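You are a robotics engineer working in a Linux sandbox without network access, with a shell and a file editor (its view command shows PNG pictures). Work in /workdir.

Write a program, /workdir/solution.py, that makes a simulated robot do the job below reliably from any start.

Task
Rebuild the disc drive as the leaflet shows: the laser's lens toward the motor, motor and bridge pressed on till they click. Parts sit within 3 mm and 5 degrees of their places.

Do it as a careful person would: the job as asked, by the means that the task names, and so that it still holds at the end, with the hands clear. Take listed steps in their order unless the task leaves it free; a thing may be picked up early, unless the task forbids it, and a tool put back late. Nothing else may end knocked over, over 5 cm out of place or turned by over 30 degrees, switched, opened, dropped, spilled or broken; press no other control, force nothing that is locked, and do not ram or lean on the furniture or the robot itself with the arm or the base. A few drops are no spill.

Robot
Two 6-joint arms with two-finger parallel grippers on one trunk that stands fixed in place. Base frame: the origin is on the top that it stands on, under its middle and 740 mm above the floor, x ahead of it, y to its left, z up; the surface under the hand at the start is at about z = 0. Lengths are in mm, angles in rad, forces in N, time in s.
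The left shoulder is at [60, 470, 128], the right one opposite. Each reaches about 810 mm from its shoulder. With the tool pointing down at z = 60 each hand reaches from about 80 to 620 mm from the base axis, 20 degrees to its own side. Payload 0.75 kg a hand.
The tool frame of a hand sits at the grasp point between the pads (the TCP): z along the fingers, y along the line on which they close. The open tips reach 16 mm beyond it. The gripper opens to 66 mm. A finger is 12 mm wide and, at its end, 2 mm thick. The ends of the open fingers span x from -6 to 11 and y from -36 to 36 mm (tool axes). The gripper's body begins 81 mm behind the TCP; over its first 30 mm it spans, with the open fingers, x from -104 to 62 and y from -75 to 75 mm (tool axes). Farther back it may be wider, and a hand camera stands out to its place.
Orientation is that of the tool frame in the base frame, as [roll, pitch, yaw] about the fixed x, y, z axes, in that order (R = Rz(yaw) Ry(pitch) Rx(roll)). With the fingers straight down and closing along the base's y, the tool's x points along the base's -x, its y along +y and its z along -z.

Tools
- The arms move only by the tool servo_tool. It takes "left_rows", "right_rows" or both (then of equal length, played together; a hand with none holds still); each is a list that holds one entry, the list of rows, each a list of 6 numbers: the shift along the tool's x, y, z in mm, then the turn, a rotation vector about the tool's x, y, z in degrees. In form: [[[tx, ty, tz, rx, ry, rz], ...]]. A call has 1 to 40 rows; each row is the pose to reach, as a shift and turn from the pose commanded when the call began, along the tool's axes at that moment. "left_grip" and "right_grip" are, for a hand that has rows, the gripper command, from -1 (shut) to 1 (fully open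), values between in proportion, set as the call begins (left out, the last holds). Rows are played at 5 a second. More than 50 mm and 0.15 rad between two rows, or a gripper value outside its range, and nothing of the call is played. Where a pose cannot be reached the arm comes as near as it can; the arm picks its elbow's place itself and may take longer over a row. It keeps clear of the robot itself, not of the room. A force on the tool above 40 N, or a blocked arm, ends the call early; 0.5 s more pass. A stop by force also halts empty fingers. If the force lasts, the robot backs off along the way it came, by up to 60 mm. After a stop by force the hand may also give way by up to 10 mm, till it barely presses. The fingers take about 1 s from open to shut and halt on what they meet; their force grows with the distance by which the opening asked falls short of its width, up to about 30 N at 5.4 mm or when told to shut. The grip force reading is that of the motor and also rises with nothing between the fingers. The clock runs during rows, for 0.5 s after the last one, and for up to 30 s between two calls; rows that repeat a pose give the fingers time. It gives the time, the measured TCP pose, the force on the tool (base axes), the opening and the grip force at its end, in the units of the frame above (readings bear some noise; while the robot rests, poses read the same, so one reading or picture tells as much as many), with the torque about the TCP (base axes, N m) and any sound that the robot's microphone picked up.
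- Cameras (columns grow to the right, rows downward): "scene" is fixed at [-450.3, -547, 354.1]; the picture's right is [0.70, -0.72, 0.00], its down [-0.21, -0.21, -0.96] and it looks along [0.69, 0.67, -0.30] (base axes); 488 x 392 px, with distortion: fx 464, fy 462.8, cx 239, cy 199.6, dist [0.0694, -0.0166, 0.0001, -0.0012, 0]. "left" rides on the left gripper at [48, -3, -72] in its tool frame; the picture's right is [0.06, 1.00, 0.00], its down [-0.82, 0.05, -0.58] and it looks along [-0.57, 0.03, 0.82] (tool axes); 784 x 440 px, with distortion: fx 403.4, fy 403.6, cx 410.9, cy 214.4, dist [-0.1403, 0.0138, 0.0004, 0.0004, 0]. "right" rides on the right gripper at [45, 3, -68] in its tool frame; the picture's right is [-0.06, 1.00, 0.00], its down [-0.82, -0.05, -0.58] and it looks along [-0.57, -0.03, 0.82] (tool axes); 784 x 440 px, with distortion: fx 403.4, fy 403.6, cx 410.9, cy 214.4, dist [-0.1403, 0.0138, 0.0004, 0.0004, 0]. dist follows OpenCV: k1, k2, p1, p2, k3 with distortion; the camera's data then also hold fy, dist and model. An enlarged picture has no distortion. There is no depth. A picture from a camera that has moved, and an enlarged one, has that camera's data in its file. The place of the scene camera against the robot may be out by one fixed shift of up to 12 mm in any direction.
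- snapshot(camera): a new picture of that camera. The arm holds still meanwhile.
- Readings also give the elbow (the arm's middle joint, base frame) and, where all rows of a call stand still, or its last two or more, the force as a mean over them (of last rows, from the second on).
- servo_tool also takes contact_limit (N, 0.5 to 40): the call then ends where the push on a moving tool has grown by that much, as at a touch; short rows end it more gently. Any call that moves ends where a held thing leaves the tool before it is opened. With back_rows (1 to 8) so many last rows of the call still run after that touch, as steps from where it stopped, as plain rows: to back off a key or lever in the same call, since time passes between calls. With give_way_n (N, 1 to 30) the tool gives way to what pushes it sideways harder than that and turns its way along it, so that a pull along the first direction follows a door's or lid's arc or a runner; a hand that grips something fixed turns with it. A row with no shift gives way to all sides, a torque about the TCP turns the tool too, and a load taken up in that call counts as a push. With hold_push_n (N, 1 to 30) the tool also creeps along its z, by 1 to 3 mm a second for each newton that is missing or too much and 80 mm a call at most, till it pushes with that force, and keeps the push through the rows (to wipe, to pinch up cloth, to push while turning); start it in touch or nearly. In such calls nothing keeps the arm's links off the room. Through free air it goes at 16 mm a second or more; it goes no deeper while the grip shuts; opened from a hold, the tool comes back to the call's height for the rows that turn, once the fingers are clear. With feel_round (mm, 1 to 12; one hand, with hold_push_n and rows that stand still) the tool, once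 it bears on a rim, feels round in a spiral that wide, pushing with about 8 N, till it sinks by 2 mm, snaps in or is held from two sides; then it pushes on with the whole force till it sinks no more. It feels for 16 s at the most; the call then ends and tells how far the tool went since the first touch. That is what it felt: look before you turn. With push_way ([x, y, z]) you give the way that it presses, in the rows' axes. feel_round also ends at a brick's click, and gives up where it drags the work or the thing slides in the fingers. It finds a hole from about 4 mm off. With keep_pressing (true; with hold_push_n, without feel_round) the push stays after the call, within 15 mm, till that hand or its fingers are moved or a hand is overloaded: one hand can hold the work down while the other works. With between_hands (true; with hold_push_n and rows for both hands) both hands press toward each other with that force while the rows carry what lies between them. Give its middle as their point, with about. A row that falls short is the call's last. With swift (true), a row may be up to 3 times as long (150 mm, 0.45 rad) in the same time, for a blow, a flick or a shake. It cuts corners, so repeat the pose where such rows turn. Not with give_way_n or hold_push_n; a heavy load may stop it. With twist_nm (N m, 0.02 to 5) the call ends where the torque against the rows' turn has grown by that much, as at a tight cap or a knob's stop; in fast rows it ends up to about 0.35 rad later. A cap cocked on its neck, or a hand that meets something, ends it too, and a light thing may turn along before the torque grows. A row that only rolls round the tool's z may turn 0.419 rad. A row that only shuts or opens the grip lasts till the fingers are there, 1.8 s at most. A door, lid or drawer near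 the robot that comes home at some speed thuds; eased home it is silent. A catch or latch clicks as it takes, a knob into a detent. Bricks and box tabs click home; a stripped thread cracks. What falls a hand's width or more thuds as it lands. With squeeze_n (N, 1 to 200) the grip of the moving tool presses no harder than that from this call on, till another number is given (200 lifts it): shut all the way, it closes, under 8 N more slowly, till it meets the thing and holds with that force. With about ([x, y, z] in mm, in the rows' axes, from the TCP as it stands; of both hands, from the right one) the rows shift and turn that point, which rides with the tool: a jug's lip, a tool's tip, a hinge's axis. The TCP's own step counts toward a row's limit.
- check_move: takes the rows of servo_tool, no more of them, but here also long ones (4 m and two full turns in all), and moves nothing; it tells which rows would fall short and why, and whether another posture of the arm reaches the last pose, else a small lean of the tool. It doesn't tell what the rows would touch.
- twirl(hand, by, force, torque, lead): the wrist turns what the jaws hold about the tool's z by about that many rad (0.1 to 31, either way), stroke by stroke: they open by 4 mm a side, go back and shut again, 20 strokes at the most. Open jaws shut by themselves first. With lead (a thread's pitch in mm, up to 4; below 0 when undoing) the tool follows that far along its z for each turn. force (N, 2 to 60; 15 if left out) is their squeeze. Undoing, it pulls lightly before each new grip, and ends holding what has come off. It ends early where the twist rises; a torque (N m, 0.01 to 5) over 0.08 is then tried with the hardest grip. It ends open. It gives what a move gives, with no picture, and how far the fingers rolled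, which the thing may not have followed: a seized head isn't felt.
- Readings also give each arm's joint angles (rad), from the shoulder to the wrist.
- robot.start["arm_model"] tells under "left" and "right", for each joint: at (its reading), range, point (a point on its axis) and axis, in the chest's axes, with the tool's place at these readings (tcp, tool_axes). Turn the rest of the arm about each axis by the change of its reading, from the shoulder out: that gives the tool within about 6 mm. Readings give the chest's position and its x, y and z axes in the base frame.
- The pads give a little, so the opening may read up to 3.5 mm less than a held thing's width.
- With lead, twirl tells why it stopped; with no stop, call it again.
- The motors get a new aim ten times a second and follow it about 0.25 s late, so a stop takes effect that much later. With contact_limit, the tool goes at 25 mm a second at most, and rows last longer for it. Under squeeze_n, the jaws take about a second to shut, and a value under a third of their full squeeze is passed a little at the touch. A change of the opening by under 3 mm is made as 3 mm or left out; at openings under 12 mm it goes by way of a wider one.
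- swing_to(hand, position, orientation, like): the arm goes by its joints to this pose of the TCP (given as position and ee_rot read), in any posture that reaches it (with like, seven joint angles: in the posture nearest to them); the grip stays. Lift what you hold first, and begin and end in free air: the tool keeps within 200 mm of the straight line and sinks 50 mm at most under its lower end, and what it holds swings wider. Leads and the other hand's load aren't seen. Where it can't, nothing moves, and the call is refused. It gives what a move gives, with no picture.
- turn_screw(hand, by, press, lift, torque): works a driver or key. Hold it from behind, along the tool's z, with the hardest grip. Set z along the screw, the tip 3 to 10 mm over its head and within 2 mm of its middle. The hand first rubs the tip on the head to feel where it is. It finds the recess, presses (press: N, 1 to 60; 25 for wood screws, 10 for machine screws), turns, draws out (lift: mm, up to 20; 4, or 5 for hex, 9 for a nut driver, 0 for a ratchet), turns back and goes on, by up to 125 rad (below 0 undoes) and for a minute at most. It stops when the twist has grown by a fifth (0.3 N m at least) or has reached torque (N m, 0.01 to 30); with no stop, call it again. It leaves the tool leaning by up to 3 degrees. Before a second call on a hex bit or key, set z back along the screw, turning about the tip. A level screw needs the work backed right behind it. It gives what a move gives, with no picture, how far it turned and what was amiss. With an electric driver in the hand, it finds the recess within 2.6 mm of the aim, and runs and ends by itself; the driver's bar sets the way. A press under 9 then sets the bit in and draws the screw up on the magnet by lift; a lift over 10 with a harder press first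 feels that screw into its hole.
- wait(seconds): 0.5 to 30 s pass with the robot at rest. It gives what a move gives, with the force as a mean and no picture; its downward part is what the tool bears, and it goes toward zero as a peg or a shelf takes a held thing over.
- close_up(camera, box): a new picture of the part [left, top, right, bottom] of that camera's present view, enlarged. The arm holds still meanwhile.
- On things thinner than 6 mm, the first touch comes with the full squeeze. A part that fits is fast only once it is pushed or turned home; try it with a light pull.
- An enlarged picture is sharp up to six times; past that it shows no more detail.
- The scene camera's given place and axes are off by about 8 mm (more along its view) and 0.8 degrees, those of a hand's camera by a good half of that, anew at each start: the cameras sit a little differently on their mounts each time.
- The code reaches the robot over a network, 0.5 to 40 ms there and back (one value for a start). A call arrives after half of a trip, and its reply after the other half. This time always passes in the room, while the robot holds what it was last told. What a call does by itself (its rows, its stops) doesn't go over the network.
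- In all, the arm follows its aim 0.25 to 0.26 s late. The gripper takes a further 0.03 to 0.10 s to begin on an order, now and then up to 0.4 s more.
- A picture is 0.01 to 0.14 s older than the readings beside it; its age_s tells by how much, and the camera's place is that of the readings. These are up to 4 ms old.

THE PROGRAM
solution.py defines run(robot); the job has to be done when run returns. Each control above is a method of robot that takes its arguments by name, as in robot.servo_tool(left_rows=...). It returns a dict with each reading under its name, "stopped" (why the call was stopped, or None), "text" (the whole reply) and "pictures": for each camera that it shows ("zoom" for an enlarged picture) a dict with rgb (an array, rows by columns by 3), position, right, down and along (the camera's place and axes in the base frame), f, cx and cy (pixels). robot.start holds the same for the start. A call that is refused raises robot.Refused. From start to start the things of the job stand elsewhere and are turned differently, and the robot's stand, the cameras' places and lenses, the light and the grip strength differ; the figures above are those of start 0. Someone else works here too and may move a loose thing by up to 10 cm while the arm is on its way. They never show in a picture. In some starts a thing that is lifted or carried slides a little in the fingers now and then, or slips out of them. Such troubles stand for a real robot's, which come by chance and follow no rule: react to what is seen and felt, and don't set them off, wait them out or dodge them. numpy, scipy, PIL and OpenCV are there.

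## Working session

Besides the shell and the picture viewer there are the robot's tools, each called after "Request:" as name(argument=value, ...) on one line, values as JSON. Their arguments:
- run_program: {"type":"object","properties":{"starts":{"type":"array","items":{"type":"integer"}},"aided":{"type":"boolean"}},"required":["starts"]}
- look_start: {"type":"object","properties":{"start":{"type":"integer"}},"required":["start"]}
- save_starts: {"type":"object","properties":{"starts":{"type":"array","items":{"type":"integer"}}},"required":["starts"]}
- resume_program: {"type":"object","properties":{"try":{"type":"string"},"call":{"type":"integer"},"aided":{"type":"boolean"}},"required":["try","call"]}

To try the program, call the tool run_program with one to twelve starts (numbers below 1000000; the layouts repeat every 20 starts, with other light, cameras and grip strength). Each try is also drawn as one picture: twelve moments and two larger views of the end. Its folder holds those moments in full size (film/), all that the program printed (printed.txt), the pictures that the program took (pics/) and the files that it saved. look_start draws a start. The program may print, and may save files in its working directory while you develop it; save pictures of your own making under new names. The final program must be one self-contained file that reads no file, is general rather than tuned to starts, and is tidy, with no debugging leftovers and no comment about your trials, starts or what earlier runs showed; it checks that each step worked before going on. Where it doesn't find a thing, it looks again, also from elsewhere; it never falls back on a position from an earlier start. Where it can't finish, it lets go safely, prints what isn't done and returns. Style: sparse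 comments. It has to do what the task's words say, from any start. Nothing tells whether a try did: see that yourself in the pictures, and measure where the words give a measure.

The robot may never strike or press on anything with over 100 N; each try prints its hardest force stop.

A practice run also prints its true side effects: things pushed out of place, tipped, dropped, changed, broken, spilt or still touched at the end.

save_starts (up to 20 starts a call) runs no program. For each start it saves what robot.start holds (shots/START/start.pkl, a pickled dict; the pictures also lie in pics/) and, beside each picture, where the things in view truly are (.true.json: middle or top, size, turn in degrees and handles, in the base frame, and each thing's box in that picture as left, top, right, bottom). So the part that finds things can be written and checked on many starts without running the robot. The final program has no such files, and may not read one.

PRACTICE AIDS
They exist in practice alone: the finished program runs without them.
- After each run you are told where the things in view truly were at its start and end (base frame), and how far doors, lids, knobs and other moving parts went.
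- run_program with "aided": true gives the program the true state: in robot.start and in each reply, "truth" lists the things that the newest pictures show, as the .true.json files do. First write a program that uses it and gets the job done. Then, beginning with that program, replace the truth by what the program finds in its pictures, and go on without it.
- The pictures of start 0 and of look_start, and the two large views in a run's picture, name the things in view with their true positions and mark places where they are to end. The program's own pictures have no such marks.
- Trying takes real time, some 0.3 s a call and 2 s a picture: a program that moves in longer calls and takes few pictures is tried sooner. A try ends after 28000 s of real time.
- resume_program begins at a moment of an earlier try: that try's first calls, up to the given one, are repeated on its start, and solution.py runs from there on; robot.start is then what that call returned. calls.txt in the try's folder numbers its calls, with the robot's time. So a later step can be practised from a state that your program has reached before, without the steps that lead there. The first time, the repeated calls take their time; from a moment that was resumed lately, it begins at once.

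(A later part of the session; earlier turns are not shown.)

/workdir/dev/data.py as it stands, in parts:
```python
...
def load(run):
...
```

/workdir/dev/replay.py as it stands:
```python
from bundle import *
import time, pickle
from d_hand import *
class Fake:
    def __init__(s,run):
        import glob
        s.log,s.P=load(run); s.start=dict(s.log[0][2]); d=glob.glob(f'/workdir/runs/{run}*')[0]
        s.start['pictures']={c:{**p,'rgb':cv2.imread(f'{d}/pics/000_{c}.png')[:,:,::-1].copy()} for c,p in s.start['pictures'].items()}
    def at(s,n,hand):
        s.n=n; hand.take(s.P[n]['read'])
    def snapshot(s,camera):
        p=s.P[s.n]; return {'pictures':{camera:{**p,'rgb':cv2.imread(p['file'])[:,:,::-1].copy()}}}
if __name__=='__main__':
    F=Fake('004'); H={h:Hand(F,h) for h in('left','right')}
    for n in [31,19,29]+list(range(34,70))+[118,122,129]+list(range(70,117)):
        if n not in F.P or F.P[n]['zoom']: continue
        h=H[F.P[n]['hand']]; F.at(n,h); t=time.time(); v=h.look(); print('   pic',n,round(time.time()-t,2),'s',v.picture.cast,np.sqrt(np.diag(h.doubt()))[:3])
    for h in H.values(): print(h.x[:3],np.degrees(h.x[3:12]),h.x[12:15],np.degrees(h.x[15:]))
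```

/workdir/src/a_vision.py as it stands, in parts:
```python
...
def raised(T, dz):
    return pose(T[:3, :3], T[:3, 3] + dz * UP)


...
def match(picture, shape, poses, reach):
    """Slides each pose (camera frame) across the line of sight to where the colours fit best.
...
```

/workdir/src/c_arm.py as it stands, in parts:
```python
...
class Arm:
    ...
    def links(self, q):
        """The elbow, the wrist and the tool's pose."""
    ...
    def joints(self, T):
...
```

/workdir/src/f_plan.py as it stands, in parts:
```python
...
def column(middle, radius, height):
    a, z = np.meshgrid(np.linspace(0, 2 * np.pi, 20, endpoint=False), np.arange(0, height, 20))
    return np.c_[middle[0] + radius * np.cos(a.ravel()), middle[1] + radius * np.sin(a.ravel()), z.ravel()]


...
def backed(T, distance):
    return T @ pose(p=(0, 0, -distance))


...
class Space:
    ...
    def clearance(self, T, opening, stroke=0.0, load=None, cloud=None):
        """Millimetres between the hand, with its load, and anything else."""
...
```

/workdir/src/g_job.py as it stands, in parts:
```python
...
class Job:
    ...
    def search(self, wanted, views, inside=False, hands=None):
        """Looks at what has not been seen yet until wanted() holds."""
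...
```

```bash
cd /workdir; cat > dev/t_self2.py <<'E'
import sys; sys.path[:0]=['/workdir/src','/workdir/dev']
import pickle,re
from g_job import *
from scipy.optimize import minimize
rows=pickle.load(open('/workdir/dev/self.pkl','rb'))
class A(Arm):
    def __init__(s): s.shoulder=np.array([60,-470,128.])
a=A()
data=[]
for T,b,s in rows:
    data.append((T,b>0,33)); data.append((raised(T,60),b>1,33))
for p,yaw,lean,T,t in pickle.load(open('/workdir/runs/012_start4/notes.pkl','rb')):
    m=re.search(r'row ([\d, ]+) \(row (\d): ([^;]*); short by ([\d.]+) mm and ([\d.]+)',t)
    if m is None: data+=[(T,False,14),(backed(T,45),False,14)]
    elif 'body' in m.group(3) and int(m.group(2))>4: data+=[(T,True,14),(backed(T,45),m.group(2)=='5',14)]
bad=np.array([d[1] for d in data]); Ts=np.array([d[0] for d in data]); W=np.array([d[2] for d in data]); E=np.array([a.links(a.joints(T))[0] for T in Ts])
def seg(P,A,B):
    d=B-A; t=np.clip(((P-A)*d).sum(-1)/(d*d).sum(-1),0,1); return np.linalg.norm(P-A-t[...,None]*d,axis=-1)
def cyl(P,c,r,h):
    u=np.hypot(P[...,0]-c[0],P[...,1]-c[1])-r; v=P[...,2]-h
    return np.hypot(np.maximum(u,0),np.maximum(v,0))+np.minimum(np.maximum(u,v),0)
def room(x):
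    S=np.array([[0,0,0,x[0]],[x[1],0,x[2],x[3]],[x[4],0,x[5],x[6]],[x[15],x[7],x[8],x[9]],[x[15],-x[7],x[8],x[9]],[0,0,-190,x[10]]])
    P=np.einsum('nij,kj->nki',Ts[:,:3,:3],S[:,:3])+Ts[:,None,:3,3]
    P[:,3]+=Ts[:,:3,1]*(W-33)[:,None]*x[16]/30; P[:,4]-=Ts[:,:3,1]*(W-33)[:,None]*x[16]/30
    sh=a.shoulder
    d1=cyl(P,sh,x[12],x[11])
    d2=seg(P,sh,E[:,None])-x[13]
    d3=cyl(P,(0,0),x[14],400)
    return (np.minimum(np.minimum(d1,d2),d3)-S[:,3]).min(1)
x0=np.array([20,-70,-105,40,45,-85,35,50,-90,30,40,90,100,45,60.,0,15])
def f(x):
    r=room(x); return np.logaddexp(0,np.where(bad,r,-r)/3).sum()+((x-x0)**2).sum()/40**2
best=None
for k in range(4):
    res=minimize(f,x0+np.random.default_rng(k).normal(0,10,len(x0))*(k>0),method='Powell'); print(res.fun.round(1),res.x.round())
    if best is None or res.fun<best.fun: best=res
x=best.x; r=room(x)
print(len(r),bad.sum(),'bad with room',np.sort(r[bad])[-24:].round(), 'good without',np.sort(r[~bad])[:24].round())
for k in np.flatnonzero(bad&(r>5)): print(Ts[k][:3,3].round(),Ts[k][:3,0].round(2),Ts[k][:3,2].round(2),r[k].round(),W[k])
E
time python3 dev/t_self2.py
```

```text
206.2 [  55.  -38. -110.   91.   53.  -93.   48.   40.  -45.   71.   31.   70.
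   71.    6.  -12.    1.   35.]
212.1 [  38.  -38. -109.   70.   55.  -89.   25.   37.  -47.   54.   33.   78.
   90.   26.    8.    0.   34.]
216.2 [  32.  -88. -144.   17.   -7.  -96.   83.   44.  -19.   38.   40.   74.
   94.   30.   10.   -0.   46.]
209.7 [  56.  -99. -108.   43.   54.  -92.   47.  -37.  -47.   75.   52.   70.
   70.    4.  -12.   -1.  -34.]
1446 445 bad with room [ 1.  2.  2.  3.  3.  3.  3.  3.  3.  3.  4.  4.  4.  5.  5.  6.  6.  7.
  7.  9. 10. 11. 12. 15.] good without [-17. -11. -11. -10.  -8.  -8.  -8.  -8.  -8.  -7.  -6.  -6.  -6.  -5.
  -5.  -5.  -5.  -4.  -4.  -4.  -3.  -3.  -3.  -2.]
[ 169. -381.   80.] [-0.14 -0.9   0.41] [-0.06 -0.4  -0.91] 10.0 33
[ 97. -11.  20.] [ 0.45 -0.87 -0.21] [-0.1   0.18 -0.98] 12.0 33
[  27. -166.   20.] [ 0.09 -0.91  0.41] [ 0.04 -0.4  -0.91] 11.0 33
[-16. -89.  60.] [ 0.71 -0.68 -0.21] [-0.15  0.14 -0.98] 5.0 33
[-16. -89. 120.] [ 0.71 -0.68 -0.21] [-0.15  0.14 -0.98] 5.0 33
[  40. -341.   90.] [-0.61 -0.68  0.41] [-0.27 -0.3  -0.91] 6.0 33
[ 190. -397.   80.] [-0.8   0.44  0.41] [-0.36  0.2  -0.91] 6.0 33
[  13. -323.   90.] [-0.84 -0.5   0.21] [-0.18 -0.11 -0.98] 9.0 33
[  36. -328.   90.] [-0.69 -0.73  0.  ] [ 0.  0. -1.] 7.0 33
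[ 81. -42.  30.] [-0.77 -0.5   0.41] [-0.34 -0.22 -0.91] 15.0 33
[ 179. -361.   28.] [-1.  0.  0.] [ 0.  0. -1.] 7.0 14
real	0m42.785s
user	0m38.828s
sys	0m4.140s
```

```bash
cd /workdir; cat > dev/t_self4.py <<'E'
exec(open('/workdir/dev/t_self2.py').read().split('def seg')[0])
class S(Space):
    def __init__(s): pass
sp=S()
def disc(c,r,z):
    return np.vstack([column(c,k,1)+[0,0,z] for k in np.arange(r,30,-15)])
near=np.hypot(Ts[:,0,3]-60,Ts[:,1,3]+470)<260
for R,H in((72,95),(90,80),(100,70),(100,95),(110,60),(110,80)):
    t=np.linspace(0,2*np.pi,60,endpoint=False)
    cl=np.vstack([np.c_[60+r*np.cos(t),-470+r*np.sin(t),z+0*t] for r,z in [(R,z) for z in np.linspace(0,H,8)]+[(R-15,H),(R-30,H)]+[(50,z) for z in range(100,220,15)]])
    r=np.array([sp.clearance(raised(T,500),2*w,cloud=cl+[0,0,500]) for T,w in zip(Ts[near],W[near])]); b=bad[near]
    print(R,H,[(th,int((r[b]>th).sum()),int((r[~b]<th).sum())) for th in(-10,-5,0,5,10,15,20,25,30)])
E
time python3 dev/t_self4.py
```

```text
72 95 [(-10, 255, 27), (-5, 210, 52), (0, 151, 74), (5, 102, 106), (10, 53, 150), (15, 21, 208), (20, 8, 278), (25, 1, 326), (30, 0, 416)]
90 80 [(-10, 251, 26), (-5, 190, 52), (0, 143, 74), (5, 88, 102), (10, 50, 145), (15, 13, 214), (20, 1, 286), (25, 0, 354), (30, 0, 449)]
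100 70 [(-10, 238, 26), (-5, 175, 48), (0, 125, 68), (5, 74, 98), (10, 26, 140), (15, 4, 229), (20, 0, 312), (25, 0, 382), (30, 0, 487)]
100 95 [(-10, 170, 40), (-5, 108, 73), (0, 55, 108), (5, 24, 171), (10, 2, 241), (15, 0, 310), (20, 0, 394), (25, 0, 467), (30, 0, 542)]
110 60 [(-10, 243, 26), (-5, 151, 47), (0, 93, 69), (5, 44, 114), (10, 7, 177), (15, 2, 275), (20, 0, 363), (25, 0, 441), (30, 0, 526)]
110 80 [(-10, 174, 27), (-5, 112, 55), (0, 38, 90), (5, 4, 166), (10, 0, 246), (15, 0, 331), (20, 0, 423), (25, 0, 493), (30, 0, 564)]
real	0m1.867s
user	0m1.992s
sys	0m0.065s
```

```bash
cd /workdir; cat dev/t_arm2.py; cat runs/010_start4/printed.txt | head -60; cat dev/fit_deck.py; cat dev/bundle.py
```

```text
from c_arm import *
def run(robot):
    np.set_printoptions(precision=1,suppress=True,linewidth=150)
    l=Arm(robot,'left'); l.glide([pose(downward(-25),(330,340,230))])
    a=Arm(robot,'right')
    T=pose(downward(62,15),(320,20,110)); a.glide([raised(T,40),T])
    for j,roll in ((4,0),(4,3),(5,0)):
        c=a.joints(a.command); q0=a.q; out=[]
        for k in list(range(1,8))+list(range(6,-2,-1)):
            C=a.forward(c+np.eye(6)[j]*0.003*k)
            a.play([C@pose(spin(roll)),C,C] if roll else [C,C]); out.append((a.q-q0)[j]*1e3)
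        print('joint',j,'roll',roll,np.array(out))
    def approach(T,bias,roll):
        q=a.joints(T); d=q-a.joints(raised(T,9)); way=np.where(d>-1e-3,1.,-1.); d=way*np.maximum(np.abs(d),0.006)
        a.way=way; aims=[]
        a.way=-way; aims+=[a.forward(q-d+a.lead(q)+bias)]*2
        a.way=way
        for f in (1,.66,.33,0,0): aims.append(a.forward(q-f*d+a.lead(q)+bias))
        if roll:
            for k,r in ((2,3),(3,-3),(4,-1.5)): aims[k]=aims[k]@pose(spin(r))
        a.play(a._subdivided(aims)); return q-a.q
    rng=np.random.default_rng(1)
    for n,(p,yaw,lean) in enumerate([((320,20,100),62,15),((227,20,100),70,10),((230,-68,100),40,0),((345,60,100),62,20)]):
        for mode in 'ABC':
            T=pose(downward(yaw,lean),p); a.glide([raised(moved(T,np.r_[rng.normal(0,20,2),0,0,0,0]),20),raised(T,8)])
            out=[]; bias=np.zeros(6)
            for k in range(4):
                if mode=='A': a.nudge(T)
                else: bias+=approach(T,bias,mode=='C')*(1 if k==0 else 0.7)
                out.append(gap(a.read,T)[:3])
            r=a.read
            if mode=='A': a.nudge(raised(T,-7),2.5,learn=False)
            else:
                aims=[a.forward(a.joints(raised(T,-z))+a.lead(a.q)+bias) for z in (2.3,4.6,7,7)]; a.play(aims)
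            print(n,mode,*out,'down',gap(a.read,raised(T,-7))[:3])
joint 4 roll 0 [-4.7 -1.4 -0.3 -1.7  8.8  6.5  8.8  8.   7.7  7.7  0.1 -0.2  2.6 -5.8 -5.5]
joint 4 roll 3 [ 1.2  0.8  2.7  5.9 10.4 15.9 13.7 14.2 10.1  8.5  5.3  3.1  1.3 -1.8 -2.8]
joint 5 roll 0 [ 0.   0.1  0.6  0.7  0.7  9.4  9.5  9.5  9.5  9.5  5.9  5.4 -4.1 -4.  -7.6]
0 A [-0.1 -1.6 -0.8] [ 1.4 -1.1 -0.1] [2.2 0.  0.1] [ 0.7  0.8 -0.1] down [0.1 0.2 1.6]
0 B [-0.2  0.5  0.1] [0.1 0.5 1.1] [-0.4 -0.3 -0.5] [ 0.   0.5 -1. ] down [-0.4 -0.4  1. ]
0 C [-0.4  0.9  0.4] [-0.1 -1.3 -0.8] [-0.1  1.   0.2] [ 0.3 -0.1 -1.7] down [ 0.3 -0.1  1.5]
1 A [-1.6  0.3  0.4] [-0.8 -0.4 -1.1] [-0.8 -0.5 -1.4] [ 0.  -0.8 -1.6] down [ 1.1 -0.6 -1.7]
1 B [-0.6  0.5  0. ] [ 0.9  0.5 -0.1] [-0.2 -0.8 -0.2] [-0.1  0.6 -0.5] down [-0.1  0.6  1.4]
1 C [-0.4 -0.8 -2.9] [-0.5  1.1  3.4] [ 0.8 -0.2  0.7] [-0.4  0.4 -1.3] down [-1.1 -0.3  0.9]
2 A [-1.4  1.2 -0.3] [-1.6  0.5 -2. ] [ 0.1 -0.5 -0.2] [ 0.  -0.5 -0.2] down [-0.5  0.3 -1. ]
2 B [ 0.1 -0.6 -0.4] [0.8 0.9 0.6] [-1.7 -0.2 -0.1] [-0.4  0.4 -0.5] down [-1.5  1.8  0.7]
2 C [-0.2 -0.5 -0.5] [ 1.1 -1.2  0.3] [-0.7  1.5  0.5] [ 0.   0.2 -1.1] down [-0.9 -0.2  0.4]
3 A [ 0.9 -0.1  0.7] [ 1.  -0.9 -1.9] [-0.4 -1.4 -5.5] [-1.3 -0.7 -1.1] down [-1.4  0.2 -0.1]
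3 B [ 0.9 -0.5  1.2] [-0.8  0.  -0.4] [-0.1  1.2  1. ] [-0.1 -0.8 -0.3] down [ 0.1  0.6 -0.8]
3 C [-0.2  0.1 -1.6] [1.1 0.4 1.8] [-0.6  0.5 -1.7] [0.3 0.3 3.4] down [0. 0. 1.]
calls 120 pics 0 real 232 cpu 1 began 55822
from rp import *
import replay as old
quiet()
def make(t):
    globals().update(t)
    return Shape([(-L, L, -W, W, 0, h, DARK), (rx, 0, ro, h, rz, WHITE)] + [(ra, rb, *span(s, ri, W), h, rt, DARK) for s in SIDES],
      [(0, 44, *span(s, 20.3, 23.8), 5, 8, DARK) for s in SIDES]+[(rx,0,rin,h,rz+.01,DARK)]
      +[(f0,i0,-fy,fy,h,iz-.05,WHITE),(i1,f1,-fy,fy,h,iz-.05,WHITE)]+[(f0,f1,*span(s,iy,fy),h,iz-.05,WHITE) for s in SIDES],
      [(s * hx, u * hy, hr, h) for s in SIDES for u in SIDES] + [(rx, 0, rin, rz)],
      oblong(i0,i1,-iy,iy,iz)+[((x,-18,fz),(x,18,fz)) for x in (f0,f1)],1.5)
th=dict(L=56,W=28,h=3.9,rx=-20,ro=16.6,rin=14.8,rz=8.9,ra=-38,rb=40,ri=25.7,rt=10.7,hx=48,hy=20,hr=3.1,f0=10.5,f1=39.8,fy=19.6,fz=8.9,i0=13.5,i1=36.5,iy=16.5,iz=7.4)
if not os.path.exists('deckv.pkl'):
    out=[]
    F=old.Fake('004'); H=Hand(F,'left')
    for n in [19,3,13]+list(range(70,91)):
        if n not in F.P or F.P[n]['zoom'] or F.P[n]['hand']!='left': continue
        F.at(n,H); v=H.look([Thing(DECK,pose(p=(-50,230,16))),Thing(BRIDGE,pose(p=(85,220,16)))])
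        if n>=70: out.append([v.picture,v.back@pose(p=(-50,230,16)),v.camera,n])
    V,_=replay('009_start1',[152,158,162,175,181],'left')
    for n,v in V.items(): out.append([v.picture,v.back@pose(p={175:(-3.5,22,41.5),181:(-4,22,32.3)}.get(n,(-50,230,16))),v.camera,n])
    V,_=replay('009_start4',[356,366,394,408,414],'left')
    for n,v in V.items(): out.append([v.picture,v.back@pose(p={408:(-3,21.5,41.5),414:(-3,21.5,32.3)}.get(n,(-50,230,16))),v.camera,n])
    pickle.dump(out,open('deckv.pkl','wb'))
D=pickle.load(open('deckv.pkl','rb')); S=make(th); vs=[]
for q,T,C,n in D:
    u=unit(T[:3,3]); fits=[locate(q,S,moved(T,np.r_[u*d,0,0,0]),belief(6,3),12,tries=2) for d in(-4,-2,0,2,4)]
    f=max(fits,key=lambda f:f.score); print(n,[round(f.score,2) for f in fits],(C@f.T)[:3,3],f.count)
    if f.score>.5: vs.append([q,f.T,(),C,n])
th=bundle(make,th,[k for k in th if k not in('L','W','fy')],vs,scales=(2.5,1.8,1.8))
for v in vs: print(v[4],(v[3]@v[1])[:3,3],end='; ')
S=make(th); mont([draw(v[0],S,v[1],s=2,crop=8)[:700,:700] for v in vs[-7:-5]+vs[1:2]],3,'../view/a.png')
import sys; sys.path[:0]=['/workdir/dev','/workdir/src']
from data import load,rgb
from a_vision import *
from mont import mont
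np.set_printoptions(precision=2,suppress=True,linewidth=170)
def pic(p):
    rgb(p); q=Picture(p)
    if not p['zoom']:
        m=np.zeros(q.covered.shape,np.uint8); dy=(-18,-25) if p['hand']=='right' else (0,0)
        if p['hand']=='right': polys=[[(0,270),(265,148),(283,195),(210,440),(0,440)],[(548,132),(784,225),(784,440),(635,440),(538,180)]]
        else: polys=[[(0,185),(282,110),(290,160),(200,440),(0,440)],[(530,124),(784,205),(784,440),(600,440),(520,165)]]
        for a in polys: cv2.fillPoly(m,[np.array(a)],1)
        q.covered=m>0
    return q
def draw(q,shape,T,others=(),s=1,crop=None,im=None):
    if im is None:
        im=cv2.resize((255*(q.rgb[:,:,::-1]/255.)**0.7).astype(np.uint8),None,fx=s,fy=s,interpolation=cv2.INTER_CUBIC)
    o=Outline(q,shape,T,others)
    if len(o.P)<2: return im
    o.seek(T,3); r,w,J=o.misfit(T,1.8); uv,n=o.drawn(T)
    for (u,v),ww in zip(uv,w):
        cv2.circle(im,(int(((u+.5)*s-.5)*16),int(((v+.5)*s-.5)*16)),12,(0,255,0) if ww>0.3 else (0,0,255),-1,cv2.LINE_AA,4)
    if crop:
        a=np.maximum((uv.min(0)-crop)*s,0).astype(int); b=((uv.max(0)+crop)*s).astype(int); im=im[a[1]:b[1],a[0]:b[0]]
    return im
def bundle(make,th,free,views,scales=(4,3,2,1.8,1.8),pw=None,others=None):
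    """views: list of [picture,T]"""
    th=dict(th); th0=dict(th); nf=len(free)
    for scale in scales:
        shp=make(th); alt=[make({**th,k:th[k]+0.002}) for k in free]
        for it in range(2):
          if it: shp=make(th); alt=[make({**th,k:th[k]+0.002}) for k in free]
          S=np.eye(nf)*0.5; g=0.5*np.array([th[k]-th0[k] for k in free]); keep=[]
          for i,v in enumerate(views):
            q,T=v[:2]; o=Outline(q,shp,T,v[2] if len(v)>2 else ()); o.seek(T,scale+2); r,w,J=o.misfit(T,scale); eye=inv(T)[:3,3]
            Jt=np.zeros((len(r),nf))
            n0=len(shp.edges(eye)[0])
            for j,a in enumerate(alt):
                Pa=a.edges(eye)[0]
                if len(Pa)==n0: Jt[:,j]=(J[:,:3]*((Pa[o.index]-o.P)@T[:3,:3].T)).sum(1)/0.002
            A=J.T@(J*w[:,None])+belief(30,10 if pw is None else pw); B=J.T@(Jt*w[:,None]); b=J.T@(w*r); Ai=np.linalg.inv(A)
            S+=Jt.T@(Jt*w[:,None])-B.T@Ai@B; g+=Jt.T@(w*r)-B.T@Ai@b; keep.append((Ai,B,b,w.mean()))
          d=-np.linalg.solve(S,g) if nf else np.zeros(0)
          for k,x in zip(free,d): th[k]+=x
          for v,(Ai,B,b,_) in zip(views,keep): v[1]=moved(v[1],-Ai@(b+B@d))
    sd=np.sqrt(np.diag(np.linalg.inv(S))) if nf else []
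    print('scores',np.array([k[3] for k in keep]))
    print(', '.join(f'{k}={th[k]:.2f}({s:.2f})' for k,s in zip(free,sd)))
    return th
```

```bash
cd /workdir; grep -v " bench \| spot " runs/009_start1/printed.txt | cut -c1-170 | head -150
```

```text
3 fingers left 0.99 [ 50.89  -3.68 -76.29]
5 fingers left 0.92 [ 50.91  -3.65 -76.44]
7 fingers left 0.93 [ 50.94  -3.74 -76.39]
7 search 84.0 left [-16. -98. 179.] ['deck', 'damper', 'small gear', 'large gear', 'motor', 'laser block', 'disc clamp']
9 search 50.1 left [-47. 163. 193.] ['deck', 'damper']
14 fingers right 0.95 [ 50.23   6.88 -76.66]
16 fingers right 0.98 [ 50.22   6.69 -76.77]
18 fingers right 0.94 [ 50.24   6.69 -76.81]
18 search 58.5 right [ -68. -262.  193.] ['deck', 'damper']
20 known bridge [ 85.8 221.2  16.1] yaw 0.1 tilt 0.2 q 0.51 (e 0.61 c 0.70)
20 known damper [ -90.3 -242.9    6.4] yaw 13.1 tilt 1.6 q 0.75 (e 0.85 c 0.78)
20 known damper [-113.4 -177.6    6.9] yaw 11.0 tilt 1.3 q 0.72 (e 0.82 c 0.77)
20 known damper [ 145.1 -236.6    6.5] yaw -8.4 tilt 1.8 q 0.72 (e 0.89 c 0.65)
20 known small gear [ 111.4 -310.5    5.9] yaw -7.4 tilt 0.6 q 0.66 (e 0.73 c 0.82)
20 known large gear [  46.2 -127.9   10.4] yaw 2.8 tilt 0.7 q 0.66 (e 0.81 c 0.66)
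20 known motor [  96.7 -254.9    6.5] yaw -1.8 tilt 0.8 q 0.73 (e 0.81 c 0.81)
20 known laser block [ -29.3 -288.7    6.6] yaw 49.8 tilt 2.0 q 0.57 (e 0.81 c 0.49)
20 known disc clamp [  -8.3 -192.6    7.9] yaw 1.3 tilt 1.8 q 0.69 (e 0.85 c 0.66)
20 known deck [-53.1 239.7  12.4] yaw 1.1 tilt 0.4 q 0.48 (e 0.61 c 0.61)
20 known damper [-158.  -333.     6.2] yaw -7.2 tilt 1.2 q 0.60 (e 0.73 c 0.67)
20 ===== damper t None
20 plan right cost 4.4 seat tool [-114. -177.   27.] [ 0.02  0.15 -0.99] [-0.07 -0.99 -0.15]
22 inspect damper [-113.2 -176.2    7.6] yaw -0.9 tilt 1.2 q 0.73 (e 0.81 c 0.82) moved [0.2 1.2 0.7]
22 plan right cost 3.0 seat tool [-113. -177.   28.] [ 0.01  0.19 -0.98] [-0.01 -0.98 -0.19]
26 take miss [-0.6 -0.2 -1.9] None
27 gripped 11.4 10.7
30 in hand damper score 0.66 n 63 change [-1.2 -0.   0.4 -1.1  1.2  4.4] open 11.0 True
30 line up [-1.3  0.8 30.7] turn 2.4
32 in hand damper score 0.63 n 65 change [ 0.2 -0.3 -0.2  0.8  0.2 -3.1] open 11.0 True
32 line up [ 0.2 -0.1 26.3] turn 1.4
33 lower to 12.7 left [0.4 0.5 0.4] force [1.4 1.2 3.1] None 
34 lower to -2.0 left [0.3 0.7 0.9] force [0.1 1.3 8.9] None 
35 in hand damper score 0.69 n 70 change [ 0.6  0.3 -1.1  0.6 -0.2 -1.7] open 12.5 True
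35 lowered [-0.1 -0.4 -0.4] turn 0.8
39 verify damper [48.4 41.6 11.6] yaw 0.0 tilt 1.5 q 0.72 (e 0.89 c 0.65) off [ 0.4 -0.4  0.3]
39 ===== damper t None
39 plan right cost 4.4 seat tool [ -90. -242.   27.] [-0.04  0.14 -0.99] [ 0.22 -0.96 -0.15]
41 inspect damper [ -90.3 -241.2    8.6] yaw -0.2 tilt 1.2 q 0.76 (e 0.84 c 0.82) moved [0.1 1.4 2.2]
41 plan right cost 2.8 seat tool [ -90. -242.   29.] [-0.05  0.19 -0.98] [ 0.25 -0.95 -0.19]
43 take miss [-0.4 -0.2  0.1] None
44 gripped 11.0 10.4
47 in hand damper score 0.64 n 65 change [-0.6 -0.4 -1.   0.9  2.6 -3.2] open 11.0 True
47 line up [-0.6 -0.5 32.3] turn 2.8
50 in hand damper score 0.64 n 64 change [-0.   0.1  0.1 -0.6 -0.1  2. ] open 11.0 True
50 line up [-0.1  0.4 25. ] turn 0.9
51 lower to 12.7 left [ 0.7  0.4 -0.2] force [1.  2.1 3.7] None 
52 lower to -2.0 left [0.7 0.6 0.8] force [-0.2  1.6  7.7] None 
53 in hand damper score 0.65 n 74 change [ 0.5  0.1 -1.   0.5 -0.3 -1.6] open 12.5 True
53 lowered [-0.1 -0.1 -0.3] turn 0.8
57 verify damper [-48.2  42.1  10.1] yaw 1.0 tilt 0.3 q 0.69 (e 0.83 c 0.68) off [-0.2  0.1 -1.2]
57 ===== damper t None
57 plan right cost 4.8 seat tool [ 145. -234.   28.] [ 0.03 -0.01 -1.  ] [-0.15 -0.99  0.01]
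59 inspect damper [ 142.4 -236.     8.5] yaw 4.4 tilt 0.6 q 0.66 (e 0.74 c 0.79) moved [-2.5  0.5  2. ]
59 plan right cost 2.3 seat tool [ 143. -233.   28.] [ 0.    0.01 -1.  ] [-0.18 -0.98 -0.01]
61 take miss [-0.8 -0.2 -0.9] None
62 gripped 11.8 12.1
65 in hand damper score 0.48 n 69 change [-1.6 -0.4 -0.2  0.8  0.8 -0.1] open 11.8 True
65 line up [-1.  -0.2 30. ] turn 1.7
69 in hand damper score 0.51 n 68 change [ 0.1 -0.  -0.3  1.1 -0.   0.3] open 11.8 True
69 line up [ 0.6 -0.4 26.1] turn 1.3
70 lower to 12.7 left [ 0.   0.6 -0.5] force [-2.5 -4.6  0.6] None 
71 lower to -2.0 left [0.1 0.6 1.3] force [0.9 2.9 8.3] None 
72 in hand damper score 0.65 n 77 change [ 0.8  0.4 -1.6 -1.5 -0.7  0. ] open 13.3 True
72 lowered [-0.6 -0.5  0.6] turn 2.2
76 verify damper [47.4  1.3 12.3] yaw 0.0 tilt 0.6 q 0.76 (e 0.93 c 0.66) off [-0.6 -0.7  1. ]
76 ===== damper t None
76 plan right cost 3.9 seat tool [-158. -330.   28.] [-0.01 -0.02 -1.  ] [-0.12 -0.99  0.02]
78 inspect damper [-160.1 -336.     1.2] yaw 177.5 tilt 1.2 q 0.64 (e 0.73 c 0.76) moved [-2.2 -3.2 -5. ]
78 plan right cost 3.7 seat tool [-159. -334.   21.] [ 0.01  0.01 -1.  ] [-0.54 -0.84 -0.02]
80 inspect damper [-160.3 -336.     1.6] yaw -3.6 tilt 0.8 q 0.71 (e 0.82 c 0.74) moved [-0.1 -0.   0.4]
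80 plan right cost 1.9 seat tool [-159. -334.   21.] [-0.    0.01 -1.  ] [-0.55 -0.83 -0.01]
83 take miss [0.5 0.3 4.4] stopped in row 3 (right hand): the force on the tool passed its limit at 42 N (the readings are from after the stop); the commanded pose is now
84 gripped 11.4 11.1
87 in hand damper score 0.55 n 76 change [-0.8 -0.4  1.7 -0.1  0.6 -3.7] open 11.0 True
87 line up [ 0.5  1.7 34.1] turn 1.0
91 in hand damper score 0.58 n 76 change [ 0.3  0.7 -0.3 -3.1  0.5 -1.2] open 11.0 True
91 line up [-1.3 -0.3 23.8] turn 3.4
94 in hand damper score 0.58 n 78 change [ 0.1  0.1 -0.1  0.   0.2 -0.3] open 11.0 True
94 line up [-0.6  0.1 24.7] turn 0.3
95 lower to 12.7 left [0.1 0.5 1.4] force [0.8 2.7 3.6] None 
96 lower to -2.0 left [0.2 0.4 2.1] force [1. 2. 3.] None 
97 in hand damper score 0.84 n 78 change [ 0.4 -0.4 -1.5  3.  -1.9  0.6] open 12.5 True
97 lowered [-0.  -0.5  1. ] turn 3.7
101 verify damper [-48.    1.6  11.2] yaw 0.0 tilt 1.2 q 0.81 (e 0.93 c 0.75) off [ 0.  -0.4 -0.1]
101 ===== small gear t None
101 plan right cost 3.0 seat tool [ 114. -309.   30.] [-0.   -0.01 -1.  ] [-0.79 -0.61  0.01]
103 inspect small gear [ 108.7 -307.5   10.8] yaw -7.3 tilt 0.2 q 0.77 (e 0.86 c 0.80) moved [-2.7  3.   4.8]
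103 plan right cost 1.0 seat tool [ 111. -306.   35.] [-0. -0. -1.] [-0.79 -0.61  0.  ]
108 take miss [-0.7  0.4 -0.4] None
109 gripped 12.9 31.9
112 in hand small gear score 0.79 n 89 change [ -0.8   0.1   0.1  -0.3  -0.2 -20.5] open 12.9 True
112 line up [ 2.7  2.  26.7] turn 0.5
114 in hand small gear score 0.77 n 89 change [-0.   0.  -0.  -0.1 -0.1 -0.1] open 12.9 True
114 line up [ 0.2 -0.3 17.9] turn 0.7
115 lower to 6 left [-0.3  0.3 -0. ] force [0.2 1.5 2.6] None 
116 lower to -2.0 left [ 0.  -0.1  2.2] force [ 1.   1.3 10.4] None 
117 in hand small gear score 0.81 n 89 change [-0.  -0.   0.2 -0.   0.3  0.1] open 12.9 True
117 lowered [-0.2 -0.1  0.1] turn 0.3
121 verify small gear [-15.7 -46.2  11.2] yaw 14.9 tilt 0.1 q 0.74 (e 0.84 c 0.77) off [-0.2 -0.2 -0.1]
121 ===== large gear t None
121 plan right cost 2.9 seat tool [  47. -125.   35.] [ 0.01 -0.01 -1.  ] [-0.46 -0.89  0.  ]
123 inspect large gear [  46.1 -127.8   18.9] yaw 0.0 tilt 0.0 q 0.00 (e 0.00 c 0.00) moved [0.  0.  8.5]
trouble: the large gear is not where it was seen
123 search 37.8 right [ -21. -218.  193.] ['deck', 'large gear']
125 plan right cost 2.8 seat tool [  38. -190.   33.] [ 0.01 -0.01 -1.  ] [-0.62 -0.78  0.  ]
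127 inspect large gear [  36.1 -193.     9.8] yaw 6.5 tilt 0.4 q 0.75 (e 0.93 c 0.65) moved [-0.7 -0.7  1. ]
127 plan right cost 0.8 seat tool [  38. -191.   34.] [ 0.01 -0.   -1.  ] [-0.62 -0.78 -0.  ]
130 take miss [-0.5 -0.1 -0.7] None
131 gripped 12.2 31.5
134 in hand large gear score 0.84 n 154 change [  0.1   0.   -0.1  -0.1   0.2 -11.5] open 12.2 True
134 line up [-0.9  1.8 26.4] turn 0.2
138 in hand large gear score 0.85 n 153 change [ -0.    0.   -0.   -0.2  -0.1 -12. ] open 12.2 True
138 line up [-0.  -1.2 16.8] turn 0.2
142 in hand large gear score 0.85 n 153 change [ -0.   -0.    0.    0.1  -0.  -11.9] open 12.2 True
142 line up [ 0.3  0.  18.5] turn 0.2
143 lower to 6 left [-0.1 -0.   0.2] force [0.7 1.3 2.5] None 
144 lower to -2.0 left [-0.4 -0.1  2.3] force [ 0.8  1.8 11.1] None 
145 in hand large gear score 0.88 n 153 change [ -0.   -0.1   0.    0.2  -0.1 -11.8] open 12.2 True
145 lowered [-0.5 -0.2 -0.1] turn 0.3
149 verify large gear [-46.7 -46.1  11.4] yaw -3.2 tilt 0.5 q 0.43 (e 0.90 c 0.23) off [-0.7 -0.1  0.1]
149 ===== deck t None
149 plan left cost 2.8 seat tool [-48. 240.  29.] [-0.17  0.   -0.99] [-0.98 -0.02  0.17]
152 inspect deck [-33.2 229.3  17.1] yaw -0.0 tilt 0.5 q 0.22 (e 0.32 c 0.47) moved [ 19.9 -10.3   4.8]
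trouble: the deck is not where it was seen
152 search 34.5 left [-149.  184.  193.] ['deck']
154 search 11.0 left [-20. 181. 193.] ['deck']
156 plan left cost 1.7 seat tool [-45. 231.  34.] [-0.17 -0.   -0.99] [-0.99  0.    0.17]
158 inspect deck [-45.9 230.7  16.8] yaw 0.0 tilt 0.3 q 0.34 (e 0.53 c 0.41) moved [ 4.6  0.1 -0.2]
trouble: the deck is not where it was seen
158 search 33.4 left [-149.  184.  193.] ['deck']
160 plan left cost 1.7 seat tool [-45. 231.  34.] [-0.18  0.   -0.98] [-0.98 -0.01  0.18]
162 inspect deck [-45.8 231.5  12.4] yaw 0.5 tilt 2.9 q 0.36 (e 0.55 c 0.43) moved [ 5.1  0.8 -4.5]
162 plan left cost 0.3 seat tool [-39. 231.  29.] [-0.22  0.01 -0.98] [-0.98 -0.01  0.22]
164 take miss [ 0.7 -0.1  1.1] None
165 gripped 55.5 31.7
168 in hand deck score 0.53 n 649 change [ 2.2 -1.   0.1  0.9 -2.3  0.2] open 55.5 True
168 line up [-2.7 -0.9 19. ] turn 2.5
171 in hand deck score 0.58 n 671 change [-1.7 -0.  -0.4 -0.1 -0.3  0. ] open 55.5 True
171 line up [ 1.6 -0.5 12.5] turn 0.2
175 in hand deck score 0.53 n 670 change [ 0.  -0.   0.  -0.1  0.2  0. ] open 55.5 True
175 line up [-0.7 -0.2 12.8] turn 0.3
176 lower to -2.0 left [-0.5 -0.2  6.7] force [ 0.7 -0.4 16.1] None 
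177 in hand deck score 0.52 n 671 change [ 0.   0.  -0.1  0.1  0.5 -0. ] open 55.5 True
177 lowered [-0.6 -0.5  5. ] turn 0.8
181 verify deck [-1.3 21.6 26.6] yaw -0.3 tilt 1.2 q 0.28 (e 0.62 c 0.20) off [-1.3 -0.4  3.4]
182 inspect deck [21.5 20.  21. ] yaw 176.7 tilt 9.9 q 0.11 (e 0.29 c 0.22) moved [23.  -1.6 -7.3]
trouble: the deck does not sit right
182 search 39.1 left [-49.  86. 193.] ['deck']
184 search 11.2 left [-74. 161. 193.] ['deck']
186 search 4.2 left [ 51.  85. 193.] ['deck']
```

```bash
cd /workdir; python3 - <<'E'
import pickle,re
seen=set()
for r in('009_start4','009_start1'):
    log=pickle.load(open(f'runs/{r}/log.pkl','rb'))
    for i,(n,kw,rep) in enumerate(log):
        t=rep.get('text','')
        if 'out of reach' in t or rep.get('stopped'):
            k=re.sub(r'[-\d.]+','',t[:90])
            if k in seen: continue
            seen.add(k); print(r,i,rep.get('stopped') and 'STOPPED',[l[:420] for l in t.splitlines() if not re.match(r'\s*(left|right|chest|time)[_ ]',l)][:4]); print()
print([k for k in log[30][2]], [k for k in log[29][2]])
E
```

```text
009_start4 185 None []

009_start4 438 STOPPED ['the left upper arm leant on something, up to 35 N', 'hardest press of base, trunk or arm so far: 34 N', 'stops so far: 1', 'stopped in row 6 (left hand): the arm was blocked (upper arm on something outside); the commanded pose is now the measured one']

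009_start1 209 STOPPED ['the left upper arm leant on something, up to 40 N', 'hardest press of base, trunk or arm so far: 39 N', 'stops so far: 3, the hardest at 42 N', 'stopped in row 10 (left hand): the arm was blocked (upper arm on something outside); the commanded pose is now the measured one']

['stopped', 'text', 'taken', 'pictures'] ['stopped', 'text', 'time_s', 'left_position', 'left_ee_rot', 'left_ft_force', 'left_ft_torque', 'left_opening', 'left_grasp_force', 'left_joint angles', 'left_elbow', 'right_position', 'right_ee_rot', 'right_ft_force', 'right_ft_torque', 'right_opening', 'right_grasp_force', 'right_joint angles', 'right_elbow', "right joints allow a turn about the tool's z of", 'chest position', 'chest axes', 'pictures']
```

```bash
cd /workdir; python3 - <<'E'
import pickle,re
log=pickle.load(open(f'runs/009_start4/log.pkl','rb'))
print(log[185][2]['text'][:900]); print(log[185][2]['pictures'].keys())
print(sorted({l[:60] for r in('009_start4','009_start1') for n,kw,rep in pickle.load(open(f'runs/{r}/log.pkl','rb')) for l in re.sub(r'[-\d.]+','#',rep.get('text','')).splitlines() if not re.match(r'\s*(left|right|chest|time)[_ ]',l)}))
E
grep -n "^[0-9]* .*" runs/009_start4/calls.txt | sed -n '184,188p' | cut -c1-220
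```

```text
time_s: 288.7
left_position: [330.9, 339.8, 228.9]
left_ee_rot: [-3.133, 0.002, 2.695]
left_ft_force: [0.1, -0.4, 0.0]
left_ft_torque: [-0.02, 0.0, -0.02]
left_opening: 66.1
left_grasp_force: 0.1
left_joint angles: [0.443, -0.194, 0.0, 1.782, 0.009, 1.552, -0.005]
left_elbow: [59.8, 469.9, 434.1]
right_position: [176.4, -345.0, 64.9]
right_ee_rot: [3.119, 0.097, 2.794]
right_ft_force: [0.1, 0.7, 3.2]
right_ft_torque: [-0.18, 0.02, 0.01]
right_opening: 28.1
right_grasp_force: 0.1
right_joint angles: [0.922, -0.522, 0.0, 2.632, -0.103, 0.981, 1.321]
right_elbow: [1.0, -548.1, 417.9]
right hand out of reach, approached as far as the arm can: row 2 (row 2: the arm would meet the robot's body; short by 3.0 mm and 0.017 rad)
right joints allow a turn about the tool's z of: [1.745, -4.363]
chest position: [0.1, -0.0, 128.0]
chest axes: [[1.0, 0.0, 0.0], [0.0, 1.0, 0.0], [0.0, 0.0, 1.0]]
dict_keys([])
['hardest press of base, trunk or arm so far: # N', 'stopped in row # (left hand): the arm was blocked (upper arm', 'stopped in row # (right hand): the force on the tool passed ', 'stops so far: #', 'stops so far: #, the hardest at # N', 'taken', 'the left upper arm leant on something, up to # N']
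184:184 286.2 s snapshot
185:185 288.7 s servo_tool
186:186 290.6 s servo_tool
187:187 292.1 s servo_tool
188:188 294.4 s servo_tool
```

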